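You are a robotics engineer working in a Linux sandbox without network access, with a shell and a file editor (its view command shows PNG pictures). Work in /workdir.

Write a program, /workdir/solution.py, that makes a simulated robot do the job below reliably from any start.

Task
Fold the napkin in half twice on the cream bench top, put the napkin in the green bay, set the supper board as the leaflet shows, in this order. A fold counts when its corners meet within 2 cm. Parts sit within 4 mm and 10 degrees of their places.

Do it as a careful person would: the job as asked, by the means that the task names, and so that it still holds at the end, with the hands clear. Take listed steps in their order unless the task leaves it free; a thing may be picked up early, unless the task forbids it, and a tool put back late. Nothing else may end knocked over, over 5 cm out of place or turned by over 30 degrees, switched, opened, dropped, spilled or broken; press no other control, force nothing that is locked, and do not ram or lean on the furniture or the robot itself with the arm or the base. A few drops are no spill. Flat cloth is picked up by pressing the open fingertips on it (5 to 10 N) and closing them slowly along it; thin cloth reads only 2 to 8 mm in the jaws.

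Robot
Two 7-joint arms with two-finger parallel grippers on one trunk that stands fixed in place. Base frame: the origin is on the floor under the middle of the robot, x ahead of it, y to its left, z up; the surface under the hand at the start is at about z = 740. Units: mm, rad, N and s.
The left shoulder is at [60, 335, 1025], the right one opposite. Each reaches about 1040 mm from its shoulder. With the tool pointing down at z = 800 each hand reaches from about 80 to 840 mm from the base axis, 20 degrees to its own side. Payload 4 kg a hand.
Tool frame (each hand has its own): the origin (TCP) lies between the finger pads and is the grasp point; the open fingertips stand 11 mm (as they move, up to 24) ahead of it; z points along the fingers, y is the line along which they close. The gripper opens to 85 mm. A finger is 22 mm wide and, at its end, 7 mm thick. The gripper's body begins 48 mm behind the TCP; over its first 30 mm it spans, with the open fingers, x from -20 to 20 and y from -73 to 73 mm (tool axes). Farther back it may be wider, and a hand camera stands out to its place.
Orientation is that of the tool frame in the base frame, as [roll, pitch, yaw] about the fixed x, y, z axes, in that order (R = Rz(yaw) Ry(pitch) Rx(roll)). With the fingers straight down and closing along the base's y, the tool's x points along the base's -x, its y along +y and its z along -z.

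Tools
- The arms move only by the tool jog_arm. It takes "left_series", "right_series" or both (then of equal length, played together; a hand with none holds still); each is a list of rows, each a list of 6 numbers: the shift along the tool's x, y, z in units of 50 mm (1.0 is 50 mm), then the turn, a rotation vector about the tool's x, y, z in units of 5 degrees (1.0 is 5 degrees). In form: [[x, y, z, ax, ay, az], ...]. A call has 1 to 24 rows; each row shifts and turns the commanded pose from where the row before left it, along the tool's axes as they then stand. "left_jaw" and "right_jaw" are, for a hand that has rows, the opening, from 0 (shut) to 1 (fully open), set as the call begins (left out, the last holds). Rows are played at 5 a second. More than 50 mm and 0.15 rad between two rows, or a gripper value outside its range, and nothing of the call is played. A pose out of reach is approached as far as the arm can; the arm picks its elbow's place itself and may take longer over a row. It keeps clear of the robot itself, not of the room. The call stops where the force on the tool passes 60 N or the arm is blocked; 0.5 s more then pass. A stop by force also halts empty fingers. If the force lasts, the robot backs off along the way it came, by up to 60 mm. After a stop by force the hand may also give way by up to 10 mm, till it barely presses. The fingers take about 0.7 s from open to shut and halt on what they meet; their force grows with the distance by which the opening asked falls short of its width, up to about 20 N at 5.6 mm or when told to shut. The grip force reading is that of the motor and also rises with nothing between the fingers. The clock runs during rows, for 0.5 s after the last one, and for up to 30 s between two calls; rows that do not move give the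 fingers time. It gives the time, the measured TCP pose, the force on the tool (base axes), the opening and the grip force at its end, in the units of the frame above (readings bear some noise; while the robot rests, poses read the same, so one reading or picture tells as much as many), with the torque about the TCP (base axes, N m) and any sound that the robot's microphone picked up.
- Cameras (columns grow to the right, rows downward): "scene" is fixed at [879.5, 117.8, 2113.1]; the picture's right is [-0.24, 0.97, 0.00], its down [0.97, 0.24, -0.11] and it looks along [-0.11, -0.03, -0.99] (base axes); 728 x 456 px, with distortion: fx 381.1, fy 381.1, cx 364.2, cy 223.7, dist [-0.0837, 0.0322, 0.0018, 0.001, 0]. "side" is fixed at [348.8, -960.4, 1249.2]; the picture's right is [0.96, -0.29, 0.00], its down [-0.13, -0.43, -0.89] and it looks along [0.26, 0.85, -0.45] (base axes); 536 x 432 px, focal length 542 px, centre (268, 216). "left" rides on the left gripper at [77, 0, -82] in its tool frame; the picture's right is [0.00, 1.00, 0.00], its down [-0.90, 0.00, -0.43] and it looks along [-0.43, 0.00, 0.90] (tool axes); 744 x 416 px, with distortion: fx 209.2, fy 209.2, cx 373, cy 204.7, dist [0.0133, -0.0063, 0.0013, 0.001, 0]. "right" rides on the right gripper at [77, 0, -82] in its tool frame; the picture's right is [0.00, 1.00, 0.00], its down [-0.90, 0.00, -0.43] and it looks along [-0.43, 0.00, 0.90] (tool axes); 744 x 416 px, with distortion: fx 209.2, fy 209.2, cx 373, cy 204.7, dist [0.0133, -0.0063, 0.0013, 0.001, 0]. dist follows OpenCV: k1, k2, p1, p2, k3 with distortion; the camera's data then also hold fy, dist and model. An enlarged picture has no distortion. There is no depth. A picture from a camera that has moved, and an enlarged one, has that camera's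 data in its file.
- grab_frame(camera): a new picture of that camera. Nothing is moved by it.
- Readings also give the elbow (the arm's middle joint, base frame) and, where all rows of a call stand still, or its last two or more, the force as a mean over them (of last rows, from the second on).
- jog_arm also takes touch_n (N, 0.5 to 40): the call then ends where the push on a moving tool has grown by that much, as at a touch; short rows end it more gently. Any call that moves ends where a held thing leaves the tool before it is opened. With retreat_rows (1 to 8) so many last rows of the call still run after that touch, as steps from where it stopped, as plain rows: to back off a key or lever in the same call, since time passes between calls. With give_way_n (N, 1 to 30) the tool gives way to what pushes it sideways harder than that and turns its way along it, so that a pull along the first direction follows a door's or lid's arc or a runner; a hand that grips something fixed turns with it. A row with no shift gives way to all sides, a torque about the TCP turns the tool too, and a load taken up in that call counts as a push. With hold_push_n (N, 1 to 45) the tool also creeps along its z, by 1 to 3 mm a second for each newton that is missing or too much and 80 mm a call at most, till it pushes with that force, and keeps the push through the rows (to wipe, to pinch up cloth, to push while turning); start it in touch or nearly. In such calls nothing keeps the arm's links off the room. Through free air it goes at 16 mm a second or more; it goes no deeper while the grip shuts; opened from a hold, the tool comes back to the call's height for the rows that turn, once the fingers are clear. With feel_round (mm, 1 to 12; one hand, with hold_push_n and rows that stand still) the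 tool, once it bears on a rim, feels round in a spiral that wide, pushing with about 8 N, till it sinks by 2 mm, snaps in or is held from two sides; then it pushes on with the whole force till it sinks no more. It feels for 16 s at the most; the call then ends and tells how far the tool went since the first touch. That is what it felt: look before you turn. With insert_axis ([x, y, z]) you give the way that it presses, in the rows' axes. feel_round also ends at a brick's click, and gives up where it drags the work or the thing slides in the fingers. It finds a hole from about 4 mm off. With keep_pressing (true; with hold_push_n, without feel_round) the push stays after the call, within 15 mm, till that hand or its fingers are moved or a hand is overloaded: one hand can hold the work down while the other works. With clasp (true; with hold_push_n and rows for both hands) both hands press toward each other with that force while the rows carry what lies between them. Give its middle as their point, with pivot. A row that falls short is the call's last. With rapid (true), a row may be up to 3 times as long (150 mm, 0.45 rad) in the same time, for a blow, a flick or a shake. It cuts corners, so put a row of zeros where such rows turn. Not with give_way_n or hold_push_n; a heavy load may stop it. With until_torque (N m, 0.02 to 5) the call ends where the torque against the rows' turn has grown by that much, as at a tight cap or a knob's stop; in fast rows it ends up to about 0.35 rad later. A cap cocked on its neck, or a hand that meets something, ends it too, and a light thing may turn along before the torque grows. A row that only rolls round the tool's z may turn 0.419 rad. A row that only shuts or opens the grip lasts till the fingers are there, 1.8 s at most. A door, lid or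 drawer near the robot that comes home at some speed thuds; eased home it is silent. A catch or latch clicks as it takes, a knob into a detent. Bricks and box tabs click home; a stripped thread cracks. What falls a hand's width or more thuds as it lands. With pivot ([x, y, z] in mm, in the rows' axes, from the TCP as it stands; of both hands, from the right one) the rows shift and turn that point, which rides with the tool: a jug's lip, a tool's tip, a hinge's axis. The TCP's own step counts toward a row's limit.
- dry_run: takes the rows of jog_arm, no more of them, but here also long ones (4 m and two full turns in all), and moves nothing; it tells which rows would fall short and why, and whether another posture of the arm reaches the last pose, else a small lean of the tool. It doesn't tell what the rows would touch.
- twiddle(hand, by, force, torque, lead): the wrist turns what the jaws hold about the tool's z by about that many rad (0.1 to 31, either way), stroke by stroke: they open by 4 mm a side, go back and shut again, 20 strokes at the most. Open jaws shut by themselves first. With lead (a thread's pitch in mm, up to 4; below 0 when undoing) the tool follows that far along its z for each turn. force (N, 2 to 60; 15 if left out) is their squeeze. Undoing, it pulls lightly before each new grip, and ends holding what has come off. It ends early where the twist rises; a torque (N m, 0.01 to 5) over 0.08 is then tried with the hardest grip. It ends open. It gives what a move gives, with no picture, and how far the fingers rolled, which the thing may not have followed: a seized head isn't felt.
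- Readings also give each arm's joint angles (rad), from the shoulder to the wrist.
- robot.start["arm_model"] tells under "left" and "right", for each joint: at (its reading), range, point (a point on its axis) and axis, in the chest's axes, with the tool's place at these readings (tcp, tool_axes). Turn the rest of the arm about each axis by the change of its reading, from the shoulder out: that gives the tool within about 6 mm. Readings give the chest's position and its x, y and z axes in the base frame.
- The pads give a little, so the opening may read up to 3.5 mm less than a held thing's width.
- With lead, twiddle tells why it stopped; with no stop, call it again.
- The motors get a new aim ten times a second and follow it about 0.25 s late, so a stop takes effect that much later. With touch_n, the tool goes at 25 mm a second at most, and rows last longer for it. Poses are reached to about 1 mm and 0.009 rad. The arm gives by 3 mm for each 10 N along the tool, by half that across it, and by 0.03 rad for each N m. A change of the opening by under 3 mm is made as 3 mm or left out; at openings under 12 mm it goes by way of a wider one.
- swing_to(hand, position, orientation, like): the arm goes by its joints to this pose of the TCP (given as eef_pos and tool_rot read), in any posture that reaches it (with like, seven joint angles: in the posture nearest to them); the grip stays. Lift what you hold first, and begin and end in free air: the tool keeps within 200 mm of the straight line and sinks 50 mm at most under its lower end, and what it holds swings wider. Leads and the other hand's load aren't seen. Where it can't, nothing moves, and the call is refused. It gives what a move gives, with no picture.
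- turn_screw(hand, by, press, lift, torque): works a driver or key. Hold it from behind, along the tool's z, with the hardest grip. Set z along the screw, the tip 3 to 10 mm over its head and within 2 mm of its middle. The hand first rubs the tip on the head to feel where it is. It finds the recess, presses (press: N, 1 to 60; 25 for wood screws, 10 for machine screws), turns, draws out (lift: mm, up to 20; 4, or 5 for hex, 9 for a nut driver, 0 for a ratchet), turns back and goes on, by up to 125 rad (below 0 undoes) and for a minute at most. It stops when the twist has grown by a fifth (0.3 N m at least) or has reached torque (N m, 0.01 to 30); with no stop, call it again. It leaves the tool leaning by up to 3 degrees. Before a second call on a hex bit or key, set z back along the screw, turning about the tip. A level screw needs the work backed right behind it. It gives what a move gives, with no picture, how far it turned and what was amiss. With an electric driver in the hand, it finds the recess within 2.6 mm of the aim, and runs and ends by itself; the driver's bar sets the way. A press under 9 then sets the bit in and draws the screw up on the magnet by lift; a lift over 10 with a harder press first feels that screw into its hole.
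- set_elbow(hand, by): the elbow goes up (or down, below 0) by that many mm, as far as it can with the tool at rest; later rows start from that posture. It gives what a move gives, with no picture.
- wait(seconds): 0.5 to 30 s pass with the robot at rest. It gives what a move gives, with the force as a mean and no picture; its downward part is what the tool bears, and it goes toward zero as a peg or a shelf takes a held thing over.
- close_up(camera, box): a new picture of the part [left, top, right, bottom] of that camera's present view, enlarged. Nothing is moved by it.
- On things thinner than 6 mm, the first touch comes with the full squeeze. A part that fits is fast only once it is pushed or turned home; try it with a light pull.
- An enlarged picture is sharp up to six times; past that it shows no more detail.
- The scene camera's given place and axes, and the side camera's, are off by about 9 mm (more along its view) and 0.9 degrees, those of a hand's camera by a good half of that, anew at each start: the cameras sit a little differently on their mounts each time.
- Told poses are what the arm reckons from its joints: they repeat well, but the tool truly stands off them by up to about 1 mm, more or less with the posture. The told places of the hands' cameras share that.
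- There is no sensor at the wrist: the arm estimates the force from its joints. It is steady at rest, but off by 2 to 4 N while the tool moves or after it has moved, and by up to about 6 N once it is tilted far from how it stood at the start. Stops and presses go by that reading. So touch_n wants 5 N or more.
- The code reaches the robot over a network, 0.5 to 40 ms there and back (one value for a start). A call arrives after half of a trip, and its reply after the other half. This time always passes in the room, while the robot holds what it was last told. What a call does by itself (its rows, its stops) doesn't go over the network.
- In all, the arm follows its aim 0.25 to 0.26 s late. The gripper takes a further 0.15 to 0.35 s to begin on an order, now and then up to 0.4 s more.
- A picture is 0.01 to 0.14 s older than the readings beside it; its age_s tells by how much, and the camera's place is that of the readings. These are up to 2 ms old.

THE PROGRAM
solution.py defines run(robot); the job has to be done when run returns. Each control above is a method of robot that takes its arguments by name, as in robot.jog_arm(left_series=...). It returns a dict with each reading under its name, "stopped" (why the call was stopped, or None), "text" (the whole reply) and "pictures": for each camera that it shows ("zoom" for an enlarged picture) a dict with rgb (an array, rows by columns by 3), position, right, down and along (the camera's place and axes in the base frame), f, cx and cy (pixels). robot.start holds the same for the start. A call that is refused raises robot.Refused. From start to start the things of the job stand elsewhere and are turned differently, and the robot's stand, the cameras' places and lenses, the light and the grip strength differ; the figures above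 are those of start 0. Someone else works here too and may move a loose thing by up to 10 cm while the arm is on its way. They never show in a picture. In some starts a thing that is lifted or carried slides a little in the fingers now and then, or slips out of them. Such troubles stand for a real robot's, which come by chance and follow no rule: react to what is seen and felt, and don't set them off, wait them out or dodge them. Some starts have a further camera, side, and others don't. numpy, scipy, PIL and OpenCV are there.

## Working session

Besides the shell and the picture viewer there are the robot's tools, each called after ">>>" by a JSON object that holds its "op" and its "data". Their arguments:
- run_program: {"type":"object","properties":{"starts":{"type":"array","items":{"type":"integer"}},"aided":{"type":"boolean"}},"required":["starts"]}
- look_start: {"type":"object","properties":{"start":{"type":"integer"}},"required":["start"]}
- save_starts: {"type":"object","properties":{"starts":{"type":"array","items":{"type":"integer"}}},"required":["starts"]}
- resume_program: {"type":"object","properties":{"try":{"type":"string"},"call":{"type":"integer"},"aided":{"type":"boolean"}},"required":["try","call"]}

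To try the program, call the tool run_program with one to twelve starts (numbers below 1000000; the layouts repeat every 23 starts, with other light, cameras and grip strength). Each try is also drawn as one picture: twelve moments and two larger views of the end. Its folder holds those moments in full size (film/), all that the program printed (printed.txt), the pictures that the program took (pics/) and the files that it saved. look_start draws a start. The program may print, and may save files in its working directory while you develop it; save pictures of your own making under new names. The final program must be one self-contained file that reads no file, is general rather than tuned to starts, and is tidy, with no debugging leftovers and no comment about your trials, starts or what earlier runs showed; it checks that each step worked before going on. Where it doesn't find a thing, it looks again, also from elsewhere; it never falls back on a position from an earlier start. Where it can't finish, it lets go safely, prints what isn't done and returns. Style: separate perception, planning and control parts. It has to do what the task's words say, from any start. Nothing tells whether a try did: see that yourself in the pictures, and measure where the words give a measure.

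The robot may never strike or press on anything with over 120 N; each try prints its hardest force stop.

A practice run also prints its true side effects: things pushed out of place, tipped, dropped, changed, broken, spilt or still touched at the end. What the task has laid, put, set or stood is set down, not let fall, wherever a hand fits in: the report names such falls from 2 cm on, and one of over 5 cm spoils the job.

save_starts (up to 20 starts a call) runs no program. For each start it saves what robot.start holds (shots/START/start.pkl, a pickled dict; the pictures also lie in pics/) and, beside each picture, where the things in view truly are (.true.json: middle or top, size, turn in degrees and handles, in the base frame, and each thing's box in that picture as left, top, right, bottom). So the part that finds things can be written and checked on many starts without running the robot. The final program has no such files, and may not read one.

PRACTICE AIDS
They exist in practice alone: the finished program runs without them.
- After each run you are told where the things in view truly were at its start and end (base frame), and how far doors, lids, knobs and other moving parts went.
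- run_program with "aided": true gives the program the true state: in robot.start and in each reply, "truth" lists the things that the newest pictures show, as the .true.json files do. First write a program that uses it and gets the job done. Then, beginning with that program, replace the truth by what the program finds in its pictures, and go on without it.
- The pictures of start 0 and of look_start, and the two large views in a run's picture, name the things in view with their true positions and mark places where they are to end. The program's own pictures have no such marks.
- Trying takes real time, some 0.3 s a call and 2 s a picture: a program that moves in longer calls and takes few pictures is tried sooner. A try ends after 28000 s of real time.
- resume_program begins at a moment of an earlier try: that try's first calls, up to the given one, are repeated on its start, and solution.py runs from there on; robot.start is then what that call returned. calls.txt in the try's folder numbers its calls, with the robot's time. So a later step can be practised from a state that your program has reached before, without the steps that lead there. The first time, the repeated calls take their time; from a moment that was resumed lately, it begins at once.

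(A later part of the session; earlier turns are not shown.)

>>> {"op": "run_program", "data": {"starts": [460,461,462,464,465,468,471,476], "aided": true}}

```text
start 460: the program ran to its end; ended at 559 s after 494 calls; force stops 0; side effects: none; picture: runs/122_start460/film.png
truly, at the start (base frame, mm): napkin middle [689.0, 391.0, 754.0], its own corners [[719.0, 417.0, 740.0], [767.0, 352.0, 741.0], [667.0, 270.0, 744.0], [620.0, 516.0, 741.0]], 35% lying open; cream bench top top [840.0, 130.0, 740.0], turned -90.0 degrees; green bay top [730.0, 60.0, 752.0], turned -90.0 degrees; milk bottle middle [681.0, -400.0, 786.0], turned -165.0 degrees; candle holder middle [556.0, 103.0, 757.0], turned 154.0 degrees; clementine middle [570.0, 15.0, 760.0], turned -110.0 degrees; mince pie middle [563.0, -109.0, 751.0], turned -1.0 degrees; mince pie middle [565.0, -211.0, 751.0], turned -168.0 degrees; candle middle [641.0, -319.0, 766.0], turned 61.0 degrees; candle ring middle [579.0, 197.0, 744.0], turned -71.0 degrees; carrot middle [768.0, -303.0, 749.0], turned 20.0 degrees; candle rest middle [555.0, -290.0, 748.0], turned -90.0 degrees; supper board middle [730.0, -40.0, 753.0], turned -90.0 degrees
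truly, at the end (base frame, mm): napkin middle [689.0, 391.0, 754.0], its own corners [[719.0, 417.0, 740.0], [767.0, 352.0, 741.0], [667.0, 270.0, 744.0], [620.0, 516.0, 741.0]], 35% lying open; cream bench top top [840.0, 130.0, 740.0], turned -90.0 degrees; green bay top [730.0, 60.0, 752.0], turned -90.0 degrees; milk bottle middle [797.0, -90.0, 798.0], turned -84.0 degrees; candle holder middle [798.0, -200.0, 769.0], turned 91.0 degrees; clementine middle [765.0, -145.0, 772.0], turned -128.0 degrees; mince pie middle [718.0, -200.0, 763.0], turned -17.0 degrees; mince pie middle [718.0, -91.0, 763.0], turned -89.0 degrees; candle middle [798.0, -200.0, 796.0], turned 167.0 degrees; candle ring middle [579.0, 197.0, 744.0], turned -71.0 degrees; carrot middle [652.0, -144.0, 761.0], turned -90.0 degrees; supper board middle [730.0, -40.0, 753.0], turned -90.0 degrees; leaflet middle [1025.0, -108.0, 873.0], turned -98.0 degrees; candle rest middle [554.0, -290.0, 748.0], turned -90.0 degrees

start 461: the program ran to its end; ended at 466 s after 456 calls; force stops 0; side effects: none; picture: runs/122_start461/film.png
truly, at the start (base frame, mm): napkin middle [280.0, 704.0, 754.0], its own corners [[283.0, 758.0, 741.0], [367.0, 730.0, 750.0], [384.0, 621.0, 742.0], [143.0, 700.0, 741.0]], 36% lying open; cream bench top top [573.0, 615.0, 740.0], turned -45.0 degrees; green bay top [545.0, 488.0, 752.0], turned -45.0 degrees; milk bottle middle [797.0, 117.0, 786.0], turned 117.0 degrees; candle holder middle [438.0, 373.0, 757.0], turned 46.0 degrees; clementine middle [485.0, 300.0, 760.0], turned -23.0 degrees; mince pie middle [543.0, 239.0, 751.0], turned -53.0 degrees; mince pie middle [587.0, 159.0, 751.0], turned 54.0 degrees; candle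 middle [658.0, 185.0, 766.0], turned 51.0 degrees; candle ring middle [358.0, 395.0, 744.0], turned 169.0 degrees; carrot middle [764.0, 202.0, 749.0], turned 40.0 degrees; supper board middle [615.0, 417.0, 753.0], turned -45.0 degrees; candle rest middle [668.0, 117.0, 748.0], turned -45.0 degrees; leaflet middle [821.0, 586.0, 873.0], turned -53.0 degrees
truly, at the end (base frame, mm): napkin middle [280.0, 704.0, 754.0], its own corners [[283.0, 758.0, 741.0], [367.0, 730.0, 750.0], [384.0, 621.0, 742.0], [143.0, 700.0, 741.0]], 36% lying open; cream bench top top [573.0, 615.0, 740.0], turned -45.0 degrees; green bay top [545.0, 488.0, 752.0], turned -45.0 degrees; milk bottle middle [699.0, 429.0, 798.0], turned 127.0 degrees; candle holder middle [776.0, 352.0, 769.0], turned 43.0 degrees; clementine middle [714.0, 367.0, 772.0], turned -15.0 degrees; mince pie middle [642.0, 373.0, 763.0], turned -45.0 degrees; mince pie middle [720.0, 296.0, 763.0], turned 26.0 degrees; candle middle [775.0, 352.0, 796.0], turned -115.0 degrees; candle ring middle [358.0, 395.0, 744.0], turned 169.0 degrees; carrot middle [634.0, 289.0, 762.0], turned -45.0 degrees; supper board middle [615.0, 417.0, 753.0], turned -45.0 degrees; leaflet middle [821.0, 586.0, 873.0], turned -53.0 degrees; candle rest middle [668.0, 117.0, 748.0], turned -45.0 degrees

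start 462: the program ran to its end; ended at 558 s after 511 calls; force stops 0; side effects: none; picture: runs/122_start462/film.png
truly, at the start (base frame, mm): napkin middle [653.0, 288.0, 755.0], its own corners [[676.0, 315.0, 741.0], [737.0, 261.0, 741.0], [672.0, 187.0, 741.0], [540.0, 365.0, 741.0]], 32% lying open; cream bench top top [840.0, 30.0, 740.0], turned -90.0 degrees; green bay top [730.0, -40.0, 752.0], turned -90.0 degrees; milk bottle middle [766.0, -468.0, 786.0], turned -176.0 degrees; candle holder middle [545.0, -58.0, 757.0], turned -55.0 degrees; clementine middle [576.0, 104.0, 760.0], turned 109.0 degrees; mince pie middle [565.0, -148.0, 751.0], turned -52.0 degrees; mince pie middle [569.0, -241.0, 751.0], turned -81.0 degrees; candle middle [594.0, -491.0, 766.0], turned 140.0 degrees; candle ring middle [688.0, 112.0, 744.0], turned -69.0 degrees; carrot middle [694.0, -386.0, 749.0], turned -1.0 degrees; candle rest middle [555.0, -390.0, 748.0], turned -90.0 degrees; supper board middle [730.0, -140.0, 753.0], turned -90.0 degrees
truly, at the end (base frame, mm): napkin middle [653.0, 288.0, 755.0], its own corners [[676.0, 315.0, 741.0], [737.0, 261.0, 741.0], [672.0, 187.0, 741.0], [540.0, 365.0, 741.0]], 32% lying open; cream bench top top [840.0, 30.0, 740.0], turned -90.0 degrees; green bay top [730.0, -40.0, 752.0], turned -90.0 degrees; milk bottle middle [798.0, -191.0, 798.0], turned -86.0 degrees; candle holder middle [798.0, -301.0, 769.0], turned -97.0 degrees; clementine middle [765.0, -245.0, 772.0], turned 72.0 degrees; mince pie middle [718.0, -190.0, 763.0], turned -162.0 degrees; mince pie middle [718.0, -300.0, 763.0], turned -90.0 degrees; candle middle [798.0, -301.0, 796.0], turned 85.0 degrees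; candle ring middle [688.0, 112.0, 744.0], turned -69.0 degrees; carrot middle [651.0, -245.0, 761.0], turned -90.0 degrees; supper board middle [730.0, -140.0, 753.0], turned -90.0 degrees; leaflet middle [1009.0, -105.0, 873.0], turned -102.0 degrees; candle rest middle [555.0, -390.0, 748.0], turned -90.0 degrees

start 464: the program ran to its end; ended at 558 s after 493 calls; force stops 0; side effects: none; picture: runs/122_start464/film.png
truly, at the start (base frame, mm): napkin middle [659.0, 286.0, 753.0], its own corners [[683.0, 293.0, 741.0], [741.0, 230.0, 741.0], [621.0, 135.0, 741.0], [571.0, 405.0, 741.0]], 40% lying open; cream bench top top [840.0, -20.0, 740.0], turned -90.0 degrees; green bay top [730.0, -90.0, 752.0], turned -90.0 degrees; milk bottle middle [618.0, -532.0, 786.0], turned -59.0 degrees; candle holder middle [546.0, -121.0, 757.0], turned -148.0 degrees; clementine middle [573.0, -230.0, 760.0], turned -22.0 degrees; mince pie middle [575.0, 68.0, 751.0], turned -61.0 degrees; mince pie middle [839.0, -514.0, 751.0], turned -5.0 degrees; candle middle [512.0, -244.0, 766.0], turned -45.0 degrees; candle ring middle [676.0, 72.0, 744.0], turned -100.0 degrees; carrot middle [679.0, -455.0, 749.0], turned -15.0 degrees; candle rest middle [555.0, -440.0, 748.0], turned -90.0 degrees; supper board middle [730.0, -190.0, 753.0], turned -90.0 degrees
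truly, at the end (base frame, mm): napkin middle [659.0, 286.0, 753.0], its own corners [[683.0, 293.0, 741.0], [741.0, 230.0, 741.0], [621.0, 135.0, 741.0], [571.0, 405.0, 741.0]], 40% lying open; cream bench top top [840.0, -20.0, 740.0], turned -90.0 degrees; green bay top [730.0, -90.0, 752.0], turned -90.0 degrees; milk bottle middle [798.0, -240.0, 798.0], turned 154.0 degrees; candle holder middle [797.0, -350.0, 769.0], turned 171.0 degrees; clementine middle [765.0, -295.0, 772.0], turned -28.0 degrees; mince pie middle [717.0, -240.0, 763.0], turned -162.0 degrees; mince pie middle [719.0, -350.0, 763.0], turned 53.0 degrees; candle middle [797.0, -350.0, 796.0], turned -129.0 degrees; candle ring middle [676.0, 72.0, 744.0], turned -100.0 degrees; carrot middle [652.0, -295.0, 761.0], turned -89.0 degrees; supper board middle [730.0, -190.0, 753.0], turned -90.0 degrees; leaflet middle [1014.0, -229.0, 873.0], turned -74.0 degrees; candle rest middle [555.0, -440.0, 748.0], turned -90.0 degrees

start 465: the program ran to its end; ended at 413 s after 385 calls; force stops 0; side effects: none; picture: runs/122_start465/film.png
truly, at the start (base frame, mm): napkin middle [753.0, -354.0, 755.0], its own corners [[804.0, -353.0, 741.0], [780.0, -435.0, 741.0], [687.0, -448.0, 741.0], [738.0, -213.0, 742.0]], 36% lying open; cream bench top top [651.0, -608.0, 740.0], turned -135.0 degrees; green bay top [523.0, -580.0, 752.0], turned -135.0 degrees; milk bottle middle [167.0, -833.0, 786.0], turned 16.0 degrees; candle holder middle [401.0, -449.0, 757.0], turned -133.0 degrees; clementine middle [351.0, -497.0, 760.0], turned -149.0 degrees; mince pie middle [269.0, -593.0, 751.0], turned -19.0 degrees; mince pie middle [109.0, -776.0, 751.0], turned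 119.0 degrees; candle middle [243.0, -671.0, 766.0], turned 54.0 degrees; candle ring middle [484.0, -370.0, 744.0], turned 135.0 degrees; carrot middle [304.0, -891.0, 749.0], turned -49.0 degrees; candle rest middle [152.0, -704.0, 748.0], turned -135.0 degrees; supper board middle [453.0, -651.0, 753.0], turned -135.0 degrees
truly, at the end (base frame, mm): napkin middle [753.0, -354.0, 755.0], its own corners [[804.0, -353.0, 741.0], [780.0, -435.0, 741.0], [687.0, -448.0, 741.0], [738.0, -213.0, 742.0]], 36% lying open; cream bench top top [651.0, -608.0, 740.0], turned -135.0 degrees; green bay top [523.0, -580.0, 752.0], turned -135.0 degrees; milk bottle middle [465.0, -735.0, 798.0], turned -85.0 degrees; candle holder middle [387.0, -811.0, 769.0], turned -172.0 degrees; clementine middle [403.0, -749.0, 772.0], turned 165.0 degrees; mince pie middle [331.0, -756.0, 763.0], turned 8.0 degrees; mince pie middle [409.0, -677.0, 763.0], turned 80.0 degrees; candle middle [270.0, -657.0, 748.0], turned -39.0 degrees; candle ring middle [484.0, -370.0, 744.0], turned 135.0 degrees; carrot middle [322.0, -670.0, 761.0], turned -135.0 degrees; supper board middle [453.0, -651.0, 753.0], turned -135.0 degrees; leaflet middle [584.0, -907.0, 873.0], turned -142.0 degrees; candle rest middle [152.0, -704.0, 748.0], turned -135.0 degrees

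start 468: the program ran to its end; ended at 472 s after 390 calls; force stops 0; side effects: sb milk on the floor; picture: runs/122_start468/film.png
truly, at the start (base frame, mm): napkin middle [660.0, 403.0, 755.0], its own corners [[689.0, 443.0, 741.0], [745.0, 377.0, 743.0], [669.0, 308.0, 741.0], [543.0, 480.0, 741.0]], 37% lying open; cream bench top top [840.0, 130.0, 740.0], turned -90.0 degrees; green bay top [730.0, 60.0, 752.0], turned -90.0 degrees; milk bottle middle [545.0, -205.0, 786.0], turned 152.0 degrees; candle holder middle [557.0, 162.0, 757.0], turned -35.0 degrees; clementine middle [516.0, -15.0, 760.0], turned 139.0 degrees; mince pie middle [545.0, -128.0, 751.0], turned -96.0 degrees; mince pie middle [637.0, -373.0, 751.0], turned 87.0 degrees; candle middle [595.0, 33.0, 766.0], turned 41.0 degrees; candle ring middle [528.0, 69.0, 744.0], turned 59.0 degrees; carrot middle [674.0, -282.0, 749.0], turned -3.0 degrees; candle rest middle [555.0, -290.0, 748.0], turned -90.0 degrees; supper board middle [730.0, -40.0, 753.0], turned -90.0 degrees
truly, at the end (base frame, mm): napkin middle [660.0, 403.0, 755.0], its own corners [[689.0, 443.0, 741.0], [745.0, 377.0, 743.0], [669.0, 308.0, 741.0], [543.0, 480.0, 741.0]], 37% lying open; cream bench top top [840.0, 130.0, 740.0], turned -90.0 degrees; green bay top [730.0, 60.0, 752.0], turned -90.0 degrees; milk bottle middle [381.0, 133.0, 24.0], turned -139.0 degrees; candle holder middle [797.0, -200.0, 769.0], turned -93.0 degrees; clementine middle [765.0, -145.0, 772.0], turned 120.0 degrees; mince pie middle [718.0, -200.0, 763.0], turned -162.0 degrees; mince pie middle [719.0, -90.0, 763.0], turned -162.0 degrees; candle middle [609.0, 26.0, 748.0], turned -14.0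 degrees; candle ring middle [528.0, 69.0, 744.0], turned 59.0 degrees; carrot middle [652.0, -145.0, 761.0], turned -90.0 degrees; supper board middle [730.0, -40.0, 753.0], turned -90.0 degrees; leaflet middle [1014.0, 26.0, 873.0], turned -87.0 degrees

start 471: the program ran to its end; ended at 560 s after 492 calls; force stops 0; side effects: none; picture: runs/122_start471/film.png
truly, at the start (base frame, mm): napkin middle [694.0, 276.0, 755.0], its own corners [[724.0, 315.0, 741.0], [779.0, 255.0, 745.0], [718.0, 152.0, 743.0], [599.0, 364.0, 741.0]], 33% lying open; cream bench top top [840.0, 30.0, 740.0], turned -90.0 degrees; green bay top [730.0, -40.0, 752.0], turned -90.0 degrees; milk bottle middle [604.0, -476.0, 786.0], turned 127.0 degrees; candle holder middle [582.0, -57.0, 757.0], turned 175.0 degrees; clementine middle [544.0, -134.0, 760.0], turned -94.0 degrees; mince pie middle [569.0, -215.0, 751.0], turned 65.0 degrees; mince pie middle [552.0, -315.0, 751.0], turned 88.0 degrees; candle middle [772.0, -388.0, 766.0], turned 94.0 degrees; candle ring middle [560.0, 22.0, 744.0], turned 45.0 degrees; carrot middle [710.0, -460.0, 749.0], turned 9.0 degrees; candle rest middle [555.0, -390.0, 748.0], turned -90.0 degrees; supper board middle [730.0, -140.0, 753.0], turned -90.0 degrees
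truly, at the end (base frame, mm): napkin middle [694.0, 276.0, 755.0], its own corners [[724.0, 315.0, 741.0], [779.0, 255.0, 745.0], [718.0, 152.0, 743.0], [599.0, 364.0, 741.0]], 33% lying open; cream bench top top [840.0, 30.0, 740.0], turned -90.0 degrees; green bay top [730.0, -40.0, 752.0], turned -90.0 degrees; milk bottle middle [797.0, -190.0, 798.0], turned 57.0 degrees; candle holder middle [797.0, -300.0, 769.0], turned 131.0 degrees; clementine middle [765.0, -245.0, 772.0], turned -112.0 degrees; mince pie middle [718.0, -300.0, 763.0], turned 54.0 degrees; mince pie middle [717.0, -189.0, 763.0], turned -161.0 degrees; candle middle [797.0, -300.0, 796.0], turned -124.0 degrees; candle ring middle [560.0, 22.0, 744.0], turned 45.0 degrees; carrot middle [651.0, -245.0, 761.0], turned -90.0 degrees; supper board middle [730.0, -140.0, 753.0], turned -90.0 degrees; leaflet middle [994.0, -155.0, 873.0], turned -86.0 degrees; candle rest middle [555.0, -390.0, 748.0], turned -90.0 degrees

start 476: the program ran to its end; ended at 547 s after 502 calls; force stops 0; side effects: none; picture: runs/122_start476/film.png
truly, at the start (base frame, mm): napkin middle [653.0, 305.0, 755.0], its own corners [[686.0, 340.0, 740.0], [725.0, 260.0, 745.0], [661.0, 202.0, 741.0], [544.0, 399.0, 741.0]], 34% lying open; cream bench top top [840.0, 30.0, 740.0], turned -90.0 degrees; green bay top [730.0, -40.0, 752.0], turned -90.0 degrees; milk bottle middle [809.0, -423.0, 786.0], turned -115.0 degrees; candle holder middle [572.0, 5.0, 757.0], turned 126.0 degrees; clementine middle [555.0, -91.0, 760.0], turned -69.0 degrees; mince pie middle [566.0, -188.0, 751.0], turned 15.0 degrees; mince pie middle [564.0, -297.0, 751.0], turned -47.0 degrees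; candle middle [573.0, -398.0, 766.0], turned 118.0 degrees; candle ring middle [577.0, 83.0, 744.0], turned 88.0 degrees; carrot middle [697.0, -406.0, 749.0], turned 31.0 degrees; candle rest middle [597.0, -418.0, 748.0], turned -116.0 degrees; supper board middle [730.0, -140.0, 753.0], turned -90.0 degrees
truly, at the end (base frame, mm): napkin middle [653.0, 305.0, 755.0], its own corners [[686.0, 340.0, 740.0], [725.0, 260.0, 745.0], [661.0, 202.0, 741.0], [544.0, 399.0, 741.0]], 34% lying open; cream bench top top [840.0, 30.0, 740.0], turned -90.0 degrees; green bay top [730.0, -40.0, 752.0], turned -90.0 degrees; milk bottle middle [798.0, -190.0, 798.0], turned -163.0 degrees; candle holder middle [798.0, -301.0, 769.0], turned 86.0 degrees; clementine middle [765.0, -245.0, 772.0], turned -87.0 degrees; mince pie middle [718.0, -299.0, 763.0], turned -18.0 degrees; mince pie middle [718.0, -189.0, 763.0], turned -85.0 degrees; candle middle [798.0, -302.0, 796.0], turned -145.0 degrees; candle ring middle [577.0, 83.0, 744.0], turned 88.0 degrees; carrot middle [652.0, -245.0, 761.0], turned -90.0 degrees; supper board middle [730.0, -140.0, 753.0], turned -90.0 degrees; leaflet middle [978.0, -113.0, 873.0], turned -96.0 degrees; candle rest middle [597.0, -418.0, 748.0], turned -116.0 degrees
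```

```bash
cd /workdir && cat > tl.sh <<'EOF'
for d in runs/$1_*; do echo "== ${d##*start}"; awk '/^TOPPLE/{p=1} p' $d/log.txt | grep -E "^TOPPLE|^RESULT|^FAILED|toppled|righting|  seen|gripped|  down|STOP|dry|no place" | sed 's/array//g; s/  */ /g; s/\[ /[/g; s/milk //; s/[()]//g' | sed -E 's/([0-9])\.[0-9]*([] ,])/\1\2/g' | cut -c1-100 | tr '\n' ';' | sed 's/TOPPLE/\n T/g'; echo; done
EOF
sh tl.sh 122
```

```text
== 460

 T candle toward -178 [659, -285, 8], 92 255.3; toppled [684, -284, 748 ], -178, 0.98; righting right leans [65, 25] [653 -285 740 ] stands; seen [0, -0 , 0 ], 0.93; gripped 15 [0 0 7 ]; down True 15 [-0 -0 -0];RESULT [651, -292, 26], 127 303.4;
 T candle toward -141 [633, -314, 8], 129 324.3; toppled [652, -297, 748 ], -141, 0.98; righting right leans [55, 35] [628 -317 740 ] stands; seen [-0, 0, 0 ], 0.95; gripped 16 [-0 0 -0 ]; down True 16 [-0 -0 0];RESULT [629, -318, 26], 156 370.6;
 T bottle toward 146 [611, -279, 24], -116 421.5; toppled [651, -299, 763], 154, 0.68; righting right leans [55, 35] [573 -349 740 ] stands; seen [0, 0, 0 ], 0.64; gripped 46 [0 -0 0]; down True 46 [0 0 0 ];RESULT [572, -349, 46], -137 464.9;
 T bottle toward -26 [685, -361, 24], -106 484.7; toppled [641, -349 , 763], -16, 0.68; righting right leans [5, 85] [683 -360 740 ] stands; seen [-1 , 0, 0 ], 0.77; gripped 46 [-0 0 1]; down True 46 [0 -0 1];RESULT [683, -361, 46], -102 530.2;
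== 461

 T candle toward -137 [762, 188, 8], 116 242.9; toppled [786, 198, 748 ], -154, 0.97; righting left leans [55, 35] [758 185 740 ] stands; seen [-0, 0, 0 ], 0.97; gripped 16 [-1 1 -0 ]; down True 16 [0 -0 -0];RESULT [758, 185, 26], 139 287.8;
 T candle toward -148 [746, 196, 8], 109 308.2; toppled [771, 203, 748 ], -162, 0.97; righting left leans [65, 25] [742 193 740 ] stands; seen [-0, 1, 0 ], 0.95; gripped 16 [-0 0 0]; down True 16 [0 -0 -1];RESULT [742, 193, 26], -130 354.8;
 T bottle toward -114 [801, 254, 46], 116 413.1;RESULT [801, 254, 46], 116 415.6;
 T bottle toward -116 [787, 261, 46], 114 434.9;RESULT [787, 261, 46], 114 437.4;
== 462

 T candle toward -113 [610, -441, 8], 144 241.3; toppled [624, -419, 748 ], -125, 0.98; righting right leans [55, 35] [607 -445 740 ] stands; seen [0, 0, 0 ], 0.95; gripped 16 [-0 0 0]; down True 16 [0 -0 -0];RESULT [608, -445, 26], -38 285.9;
 T candle toward -90 [605, -463, 8], -13 305.7; toppled [610, -437, 748 ], -103, 0.95; righting right leans [35, 55] [603 -467 740 ] stands; seen [0 , 0, 0 ], 0.87; gripped 16 [0 -0 0]; down True 16 [-0 0 -0];RESULT [604, -467, 26], 67 350.1;
 T bottle toward -134 [632, -439, 24], 125 419.7; toppled [669, -413, 763], -145, 0.68; righting right leans [55, 35] [634 -437 740 ] stands; seen [-1, -0 , 0 ], 0.68; gripped 46 [-0 -0 -0 ]; down True 46 [0 -0 0];RESULT [633, -437, 46], -150 462.0;
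 T bottle toward -158 [660, -407, 24], -75 481.3; toppled [705, -396, 763], -166, 0.68; righting right leans [55, 35] [663 -406 740 ] stands; seen [0, 0, 0 ], 0.66; gripped 46 [0 1 -0]; down True 46 [0 0 -1];RESULT [663, -406, 46], -103 529.8;
== 464

 T candle toward -93 [555, -314, 8], -10 259.9; toppled [559, -289, 748 ], -101, 0.9; righting right leans [55, 35] [553 -319 740 ] stands; seen [-0, 0, 0 ], 0.95; gripped 15 [0 0 0]; down True 15 [0 -0 -0 ];RESULT [554, -319, 26], -9 301.7;
 T candle toward 91 [585, -238, 8], 12 321.9; toppled [589, -263, 748 ], 101, 0.95; righting right leans [35, 55] [583 -233 740 ] stands; seen [0, -0, 0 ], 0.83; gripped 16 [-0 -0 0]; down True 16 [0 -0 -0];RESULT [584, -233, 26], -116 370.6;
 T bottle toward 176 [626, -521, 24], -108 419.4; toppled [669, -536 , 763], 162, 0.68; righting right leans [45, 45] [628 -522 740 ] stands; seen [0, -0 , 0 ], 0.63; gripped 46 [0 0 0]; down True 46 [0 0 0];RESULT [628, -521, 46], -135 466.0;
 T bottle toward -157 [635, -483, 24], -86 488.1; toppled [680, -481 , 763], -177, 0.69; righting right leans [45, 45] [637 -483 740 ] stands; seen [0, 0, 0 ], 0.6; gripped 46 [0 0 -0]; down True 46 [-0 0 0 ];RESULT [637, -483, 46], 136 529.8;
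== 465

 T candle toward -87 [270, -657, 8], -39 248.0; toppled [286, -637, 748 ], -129, 0.75;FAILED the candle has toppled where it cannot be stood up [270, -657, 8], -39 256.8;
 T bottle toward -124 [171, -779, 24], 69 278.3; toppled [214, -796, 763], 158, 0.68; righting right leans [45, 45] [174 -780 740 ] stands; seen [0, 0, 0 ], 0.66; gripped 46 [0 0 -0]; down True 46 [-0 -0 -0];RESULT [174, -781, 46], -43 324.1;
 T bottle toward -116 [166, -759, 24], -107 343.1; toppled [210, -773 , 763], 163, 0.69; righting right leans [45, 45] [129 -829 740 ] stands; seen [0, 0, 0 ], 0.67; gripped 46 [0 -0 1]; down True 46 [-0 0 -0];RESULT [129, -828, 46], -124 384.9;
== 468

 T candle toward 75 [588, -16, 8], 16 247.8; toppled [594, -41, 748 ], 106, 0.85; righting right leans [35, 55] [586 -11 740 ] stands; seen [0, -0 , 0 ], 0.85; gripped 15 [0 0 0]; down True 15 [0 0 0];RESULT [587, -11, 26], -34 292.6;
 T candle toward 63 [609, 26, 8], -14 312.8; toppled [603, 1, 748 ], 76, 0.9;FAILED the candle has toppled where it cannot be stood up [609, 26, 8], -14 320.8;
 T bottle toward 82 [264, -11, -690], -133 341.0; toppled None; toppled None; toppled None; toppled None;FAILED the bottle was not found [381, 133, -716], -139 472.3;
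== 471

 T candle toward 174 [760, -381, 8], 85 249.2; toppled [785, -382, 748 ], 175, 0.98; righting right leans [45, 45] [754 -380 740 ] stands; seen [-0, -0, 0 ], 0.97; gripped 15 [-0 -1 0]; down True 15 [0 0 -0];RESULT [757, -379, 26], -22 296.0;
 T candle toward -159 [759, -377, 8], -79 316.7; toppled [783, -372, 748 ], -169, 0.97; righting right leans [45, 45] [752 -378 740 ] stands; seen [-0, 0, 0 ], 0.97; gripped 16 [-0 0 -0]; down True 16 [0 0 -0];RESULT [754, -377, 26], -134 362.0;
 T bottle toward -4 [643, -447, 24], 81 412.5; toppled [597, -440, 763], -9, 0.68; righting right leans [15, 75] [640 -447 740] stands; seen [-0, 0, 0 ], 0.78; gripped 46 [-0 0 1]; down True 46 [0 -0 -0];RESULT [643, -449, 46], 128 459.8;
 T bottle toward 172 [667, -416, 24], 82 481.2; toppled [711, -422, 763], 172, 0.68; righting right leans [45, 45] [669 -416 740 ] stands; seen [-0, -0, 0 ], 0.62; gripped 46 [0 -1 0 ]; down True 46 [0 -0 -0];RESULT [670, -416, 46], 39 530.6;
== 476

 T candle toward -36 [652, -410, 8], 60 241.6; toppled [629, -397, 748 ], -30, 0.93; righting right leans [15, 75] [656 -413 740 ] stands; seen [-0, 0, 0 ], 0.85; gripped 15 [-0 0 -0]; down True 15 [0 -0 0];RESULT [655, -413, 26], 118 283.2;
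 T candle toward -92 [689, -418, 8], 174 303.1; toppled [692, -392, 748 ], -97, 0.93; righting right leans [35, 55] [689 -423 740 ] stands; seen [-0, 0, 0 ], 0.87; gripped 16 [-0 1 -0]; down True 16 [0 0 0];RESULT [688, -423, 26], -155 347.5;
 T bottle toward -128 [736, -456, 24], -44 393.4; toppled [768, -423 , 763], -135, 0.68; righting right leans [55, 35] [738 -453 740 ] stands; seen [-0, 0, 0 ], 0.68; gripped 46 [-1 0 0]; STOP 388 row 17 right hand: the held thing left the tool; the commanded pose is now the mea; down True 37 [0 0 7];RESULT [738, -415, 46], -62 452.0;
 T bottle toward -138 [689, -453, 24], -55 471.2; toppled [727, -427, 763], -146, 0.68; righting right leans [55, 35] [691 -451 740 ] stands; seen [-1, 0, 0 ], 0.68; gripped 46 [-0 0 1 ]; down True 46 [0 -0 1];RESULT [691, -451, 46], 173 518.8;
```

```bash
cd /workdir; ls; cat final.py; wc -l src/*.py
```

```text
__pycache__
cal031.pkl
cal036.pkl
calib.py
cl.sh
clothlib.py
cm.py
cz.py
dev.py
dev_board.py
dev_carrot.py
dev_cloth.py
dev_full.py
dev_load.py
devlib.py
e105.py
e112.py
e115.py
e116.py
e119.py
e120.py
e122.py
e52.py
e55.py
e56.py
e57.py
e62.py
e63.py
e64.py
e67.py
e69.py
e70.py
e71.py
e72.py
e73.py
e74.py
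e75.py
e76.py
e78.py
e80.py
e82.py
e83.py
e84.py
e85.py
e88.py
e90.py
e99.py
ed.py
ex.py
exp.py
exp_fold2.py
facelib.py
final.py
geo.py
lg.py
lib0.py
log.txt
lx.sh
mk.sh
mont.py
om.py
p1.py
p2.py
p3.py
p4.py
p5.py
p6.py
pics
pk.py
pz.py
runs
shots
sol_097.py
sol_118.py
sol_121.py
solution.py
src
src_073
src_077
src_079
src_082
src_085
src_086
src_088
src_091
src_092
src_097
src_111
src_114
src_117
src_121
st.py
st1.py
st2.py
st3.py
st4.py
start0
t1.py
t10.py
t11.py
t12.py
t13.py
t14.py
t15.py
t2.py
t20.py
t21.py
t22.py
t23.py
t24.py
t25.py
t26.py
t3.py
t30.py
t31.py
t32.py
t33.py
t34.py
t35.py
t36.py
t37.py
t38.py
t39.py
t4.py
t40.py
t41.py
t42.py
t43.py
t44.py
t45.py
t46.py
t47.py
t48.py
t49.py
t5.py
t50.py
t51.py
t52.py
t53.py
t54.py
t55.py
t56.py
t57.py
t6.py
t7.py
t8.py
t9.py
tl.sh
tru.py
v
zm.py
# builds the tidy solution.py
import glob,ast,builtins,re
text=''.join(open(f).read() for f in sorted(glob.glob('src/[1-9]*.py')))
text='\n'.join(l for l in text.split('\n') if not l.strip().startswith('DBG(')).rstrip('\n')+'\n'
tree=ast.parse(text)
stores={n.id for n in ast.walk(tree) if isinstance(n,ast.Name) and not isinstance(n.ctx,ast.Load)}
stores|={n.name for n in ast.walk(tree) if isinstance(n,(ast.FunctionDef,ast.ClassDef))}|{n.arg for n in ast.walk(tree) if isinstance(n,ast.arg)}
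stores|={(a.asname or a.name) for n in ast.walk(tree) if isinstance(n,(ast.Import,ast.ImportFrom)) for a in n.names}|{n.name for n in ast.walk(tree) if isinstance(n,ast.ExceptHandler)}
loads={n.id for n in ast.walk(tree) if isinstance(n,ast.Name) and isinstance(n.ctx,ast.Load)}
attrs={n.attr for n in ast.walk(tree) if isinstance(n,ast.Attribute) and isinstance(n.ctx,ast.Load)}
print('undefined',loads-stores-set(dir(builtins)))
print('unused',{s for s in stores-loads-attrs if s and not s.startswith('_')}-{'run'})
for f in ast.walk(tree):
    if isinstance(f,ast.FunctionDef):
        st={n.id for n in ast.walk(f) if isinstance(n,ast.Name) and isinstance(n.ctx,ast.Store)}|{a.arg for a in f.args.args}
        ld={n.id for n in ast.walk(f) if isinstance(n,ast.Name) and isinstance(n.ctx,ast.Load)}
        if st-ld-{'_','self'}: print('  unused in',f.name,st-ld-{'_','self'})
print('lines',text.count('\n'),'longest',max(map(len,text.split('\n'))))
open('solution.py','w').write(text)
   132 src/1_geometry.py
   139 src/2_things.py
   454 src/3_perception.py
   244 src/4_perception_cloth.py
   284 src/5_planning.py
   452 src/6_planning_cloth.py
   265 src/7_control.py
   430 src/8_job_board.py
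   459 src/9_job_cloth.py
  2859 total
```

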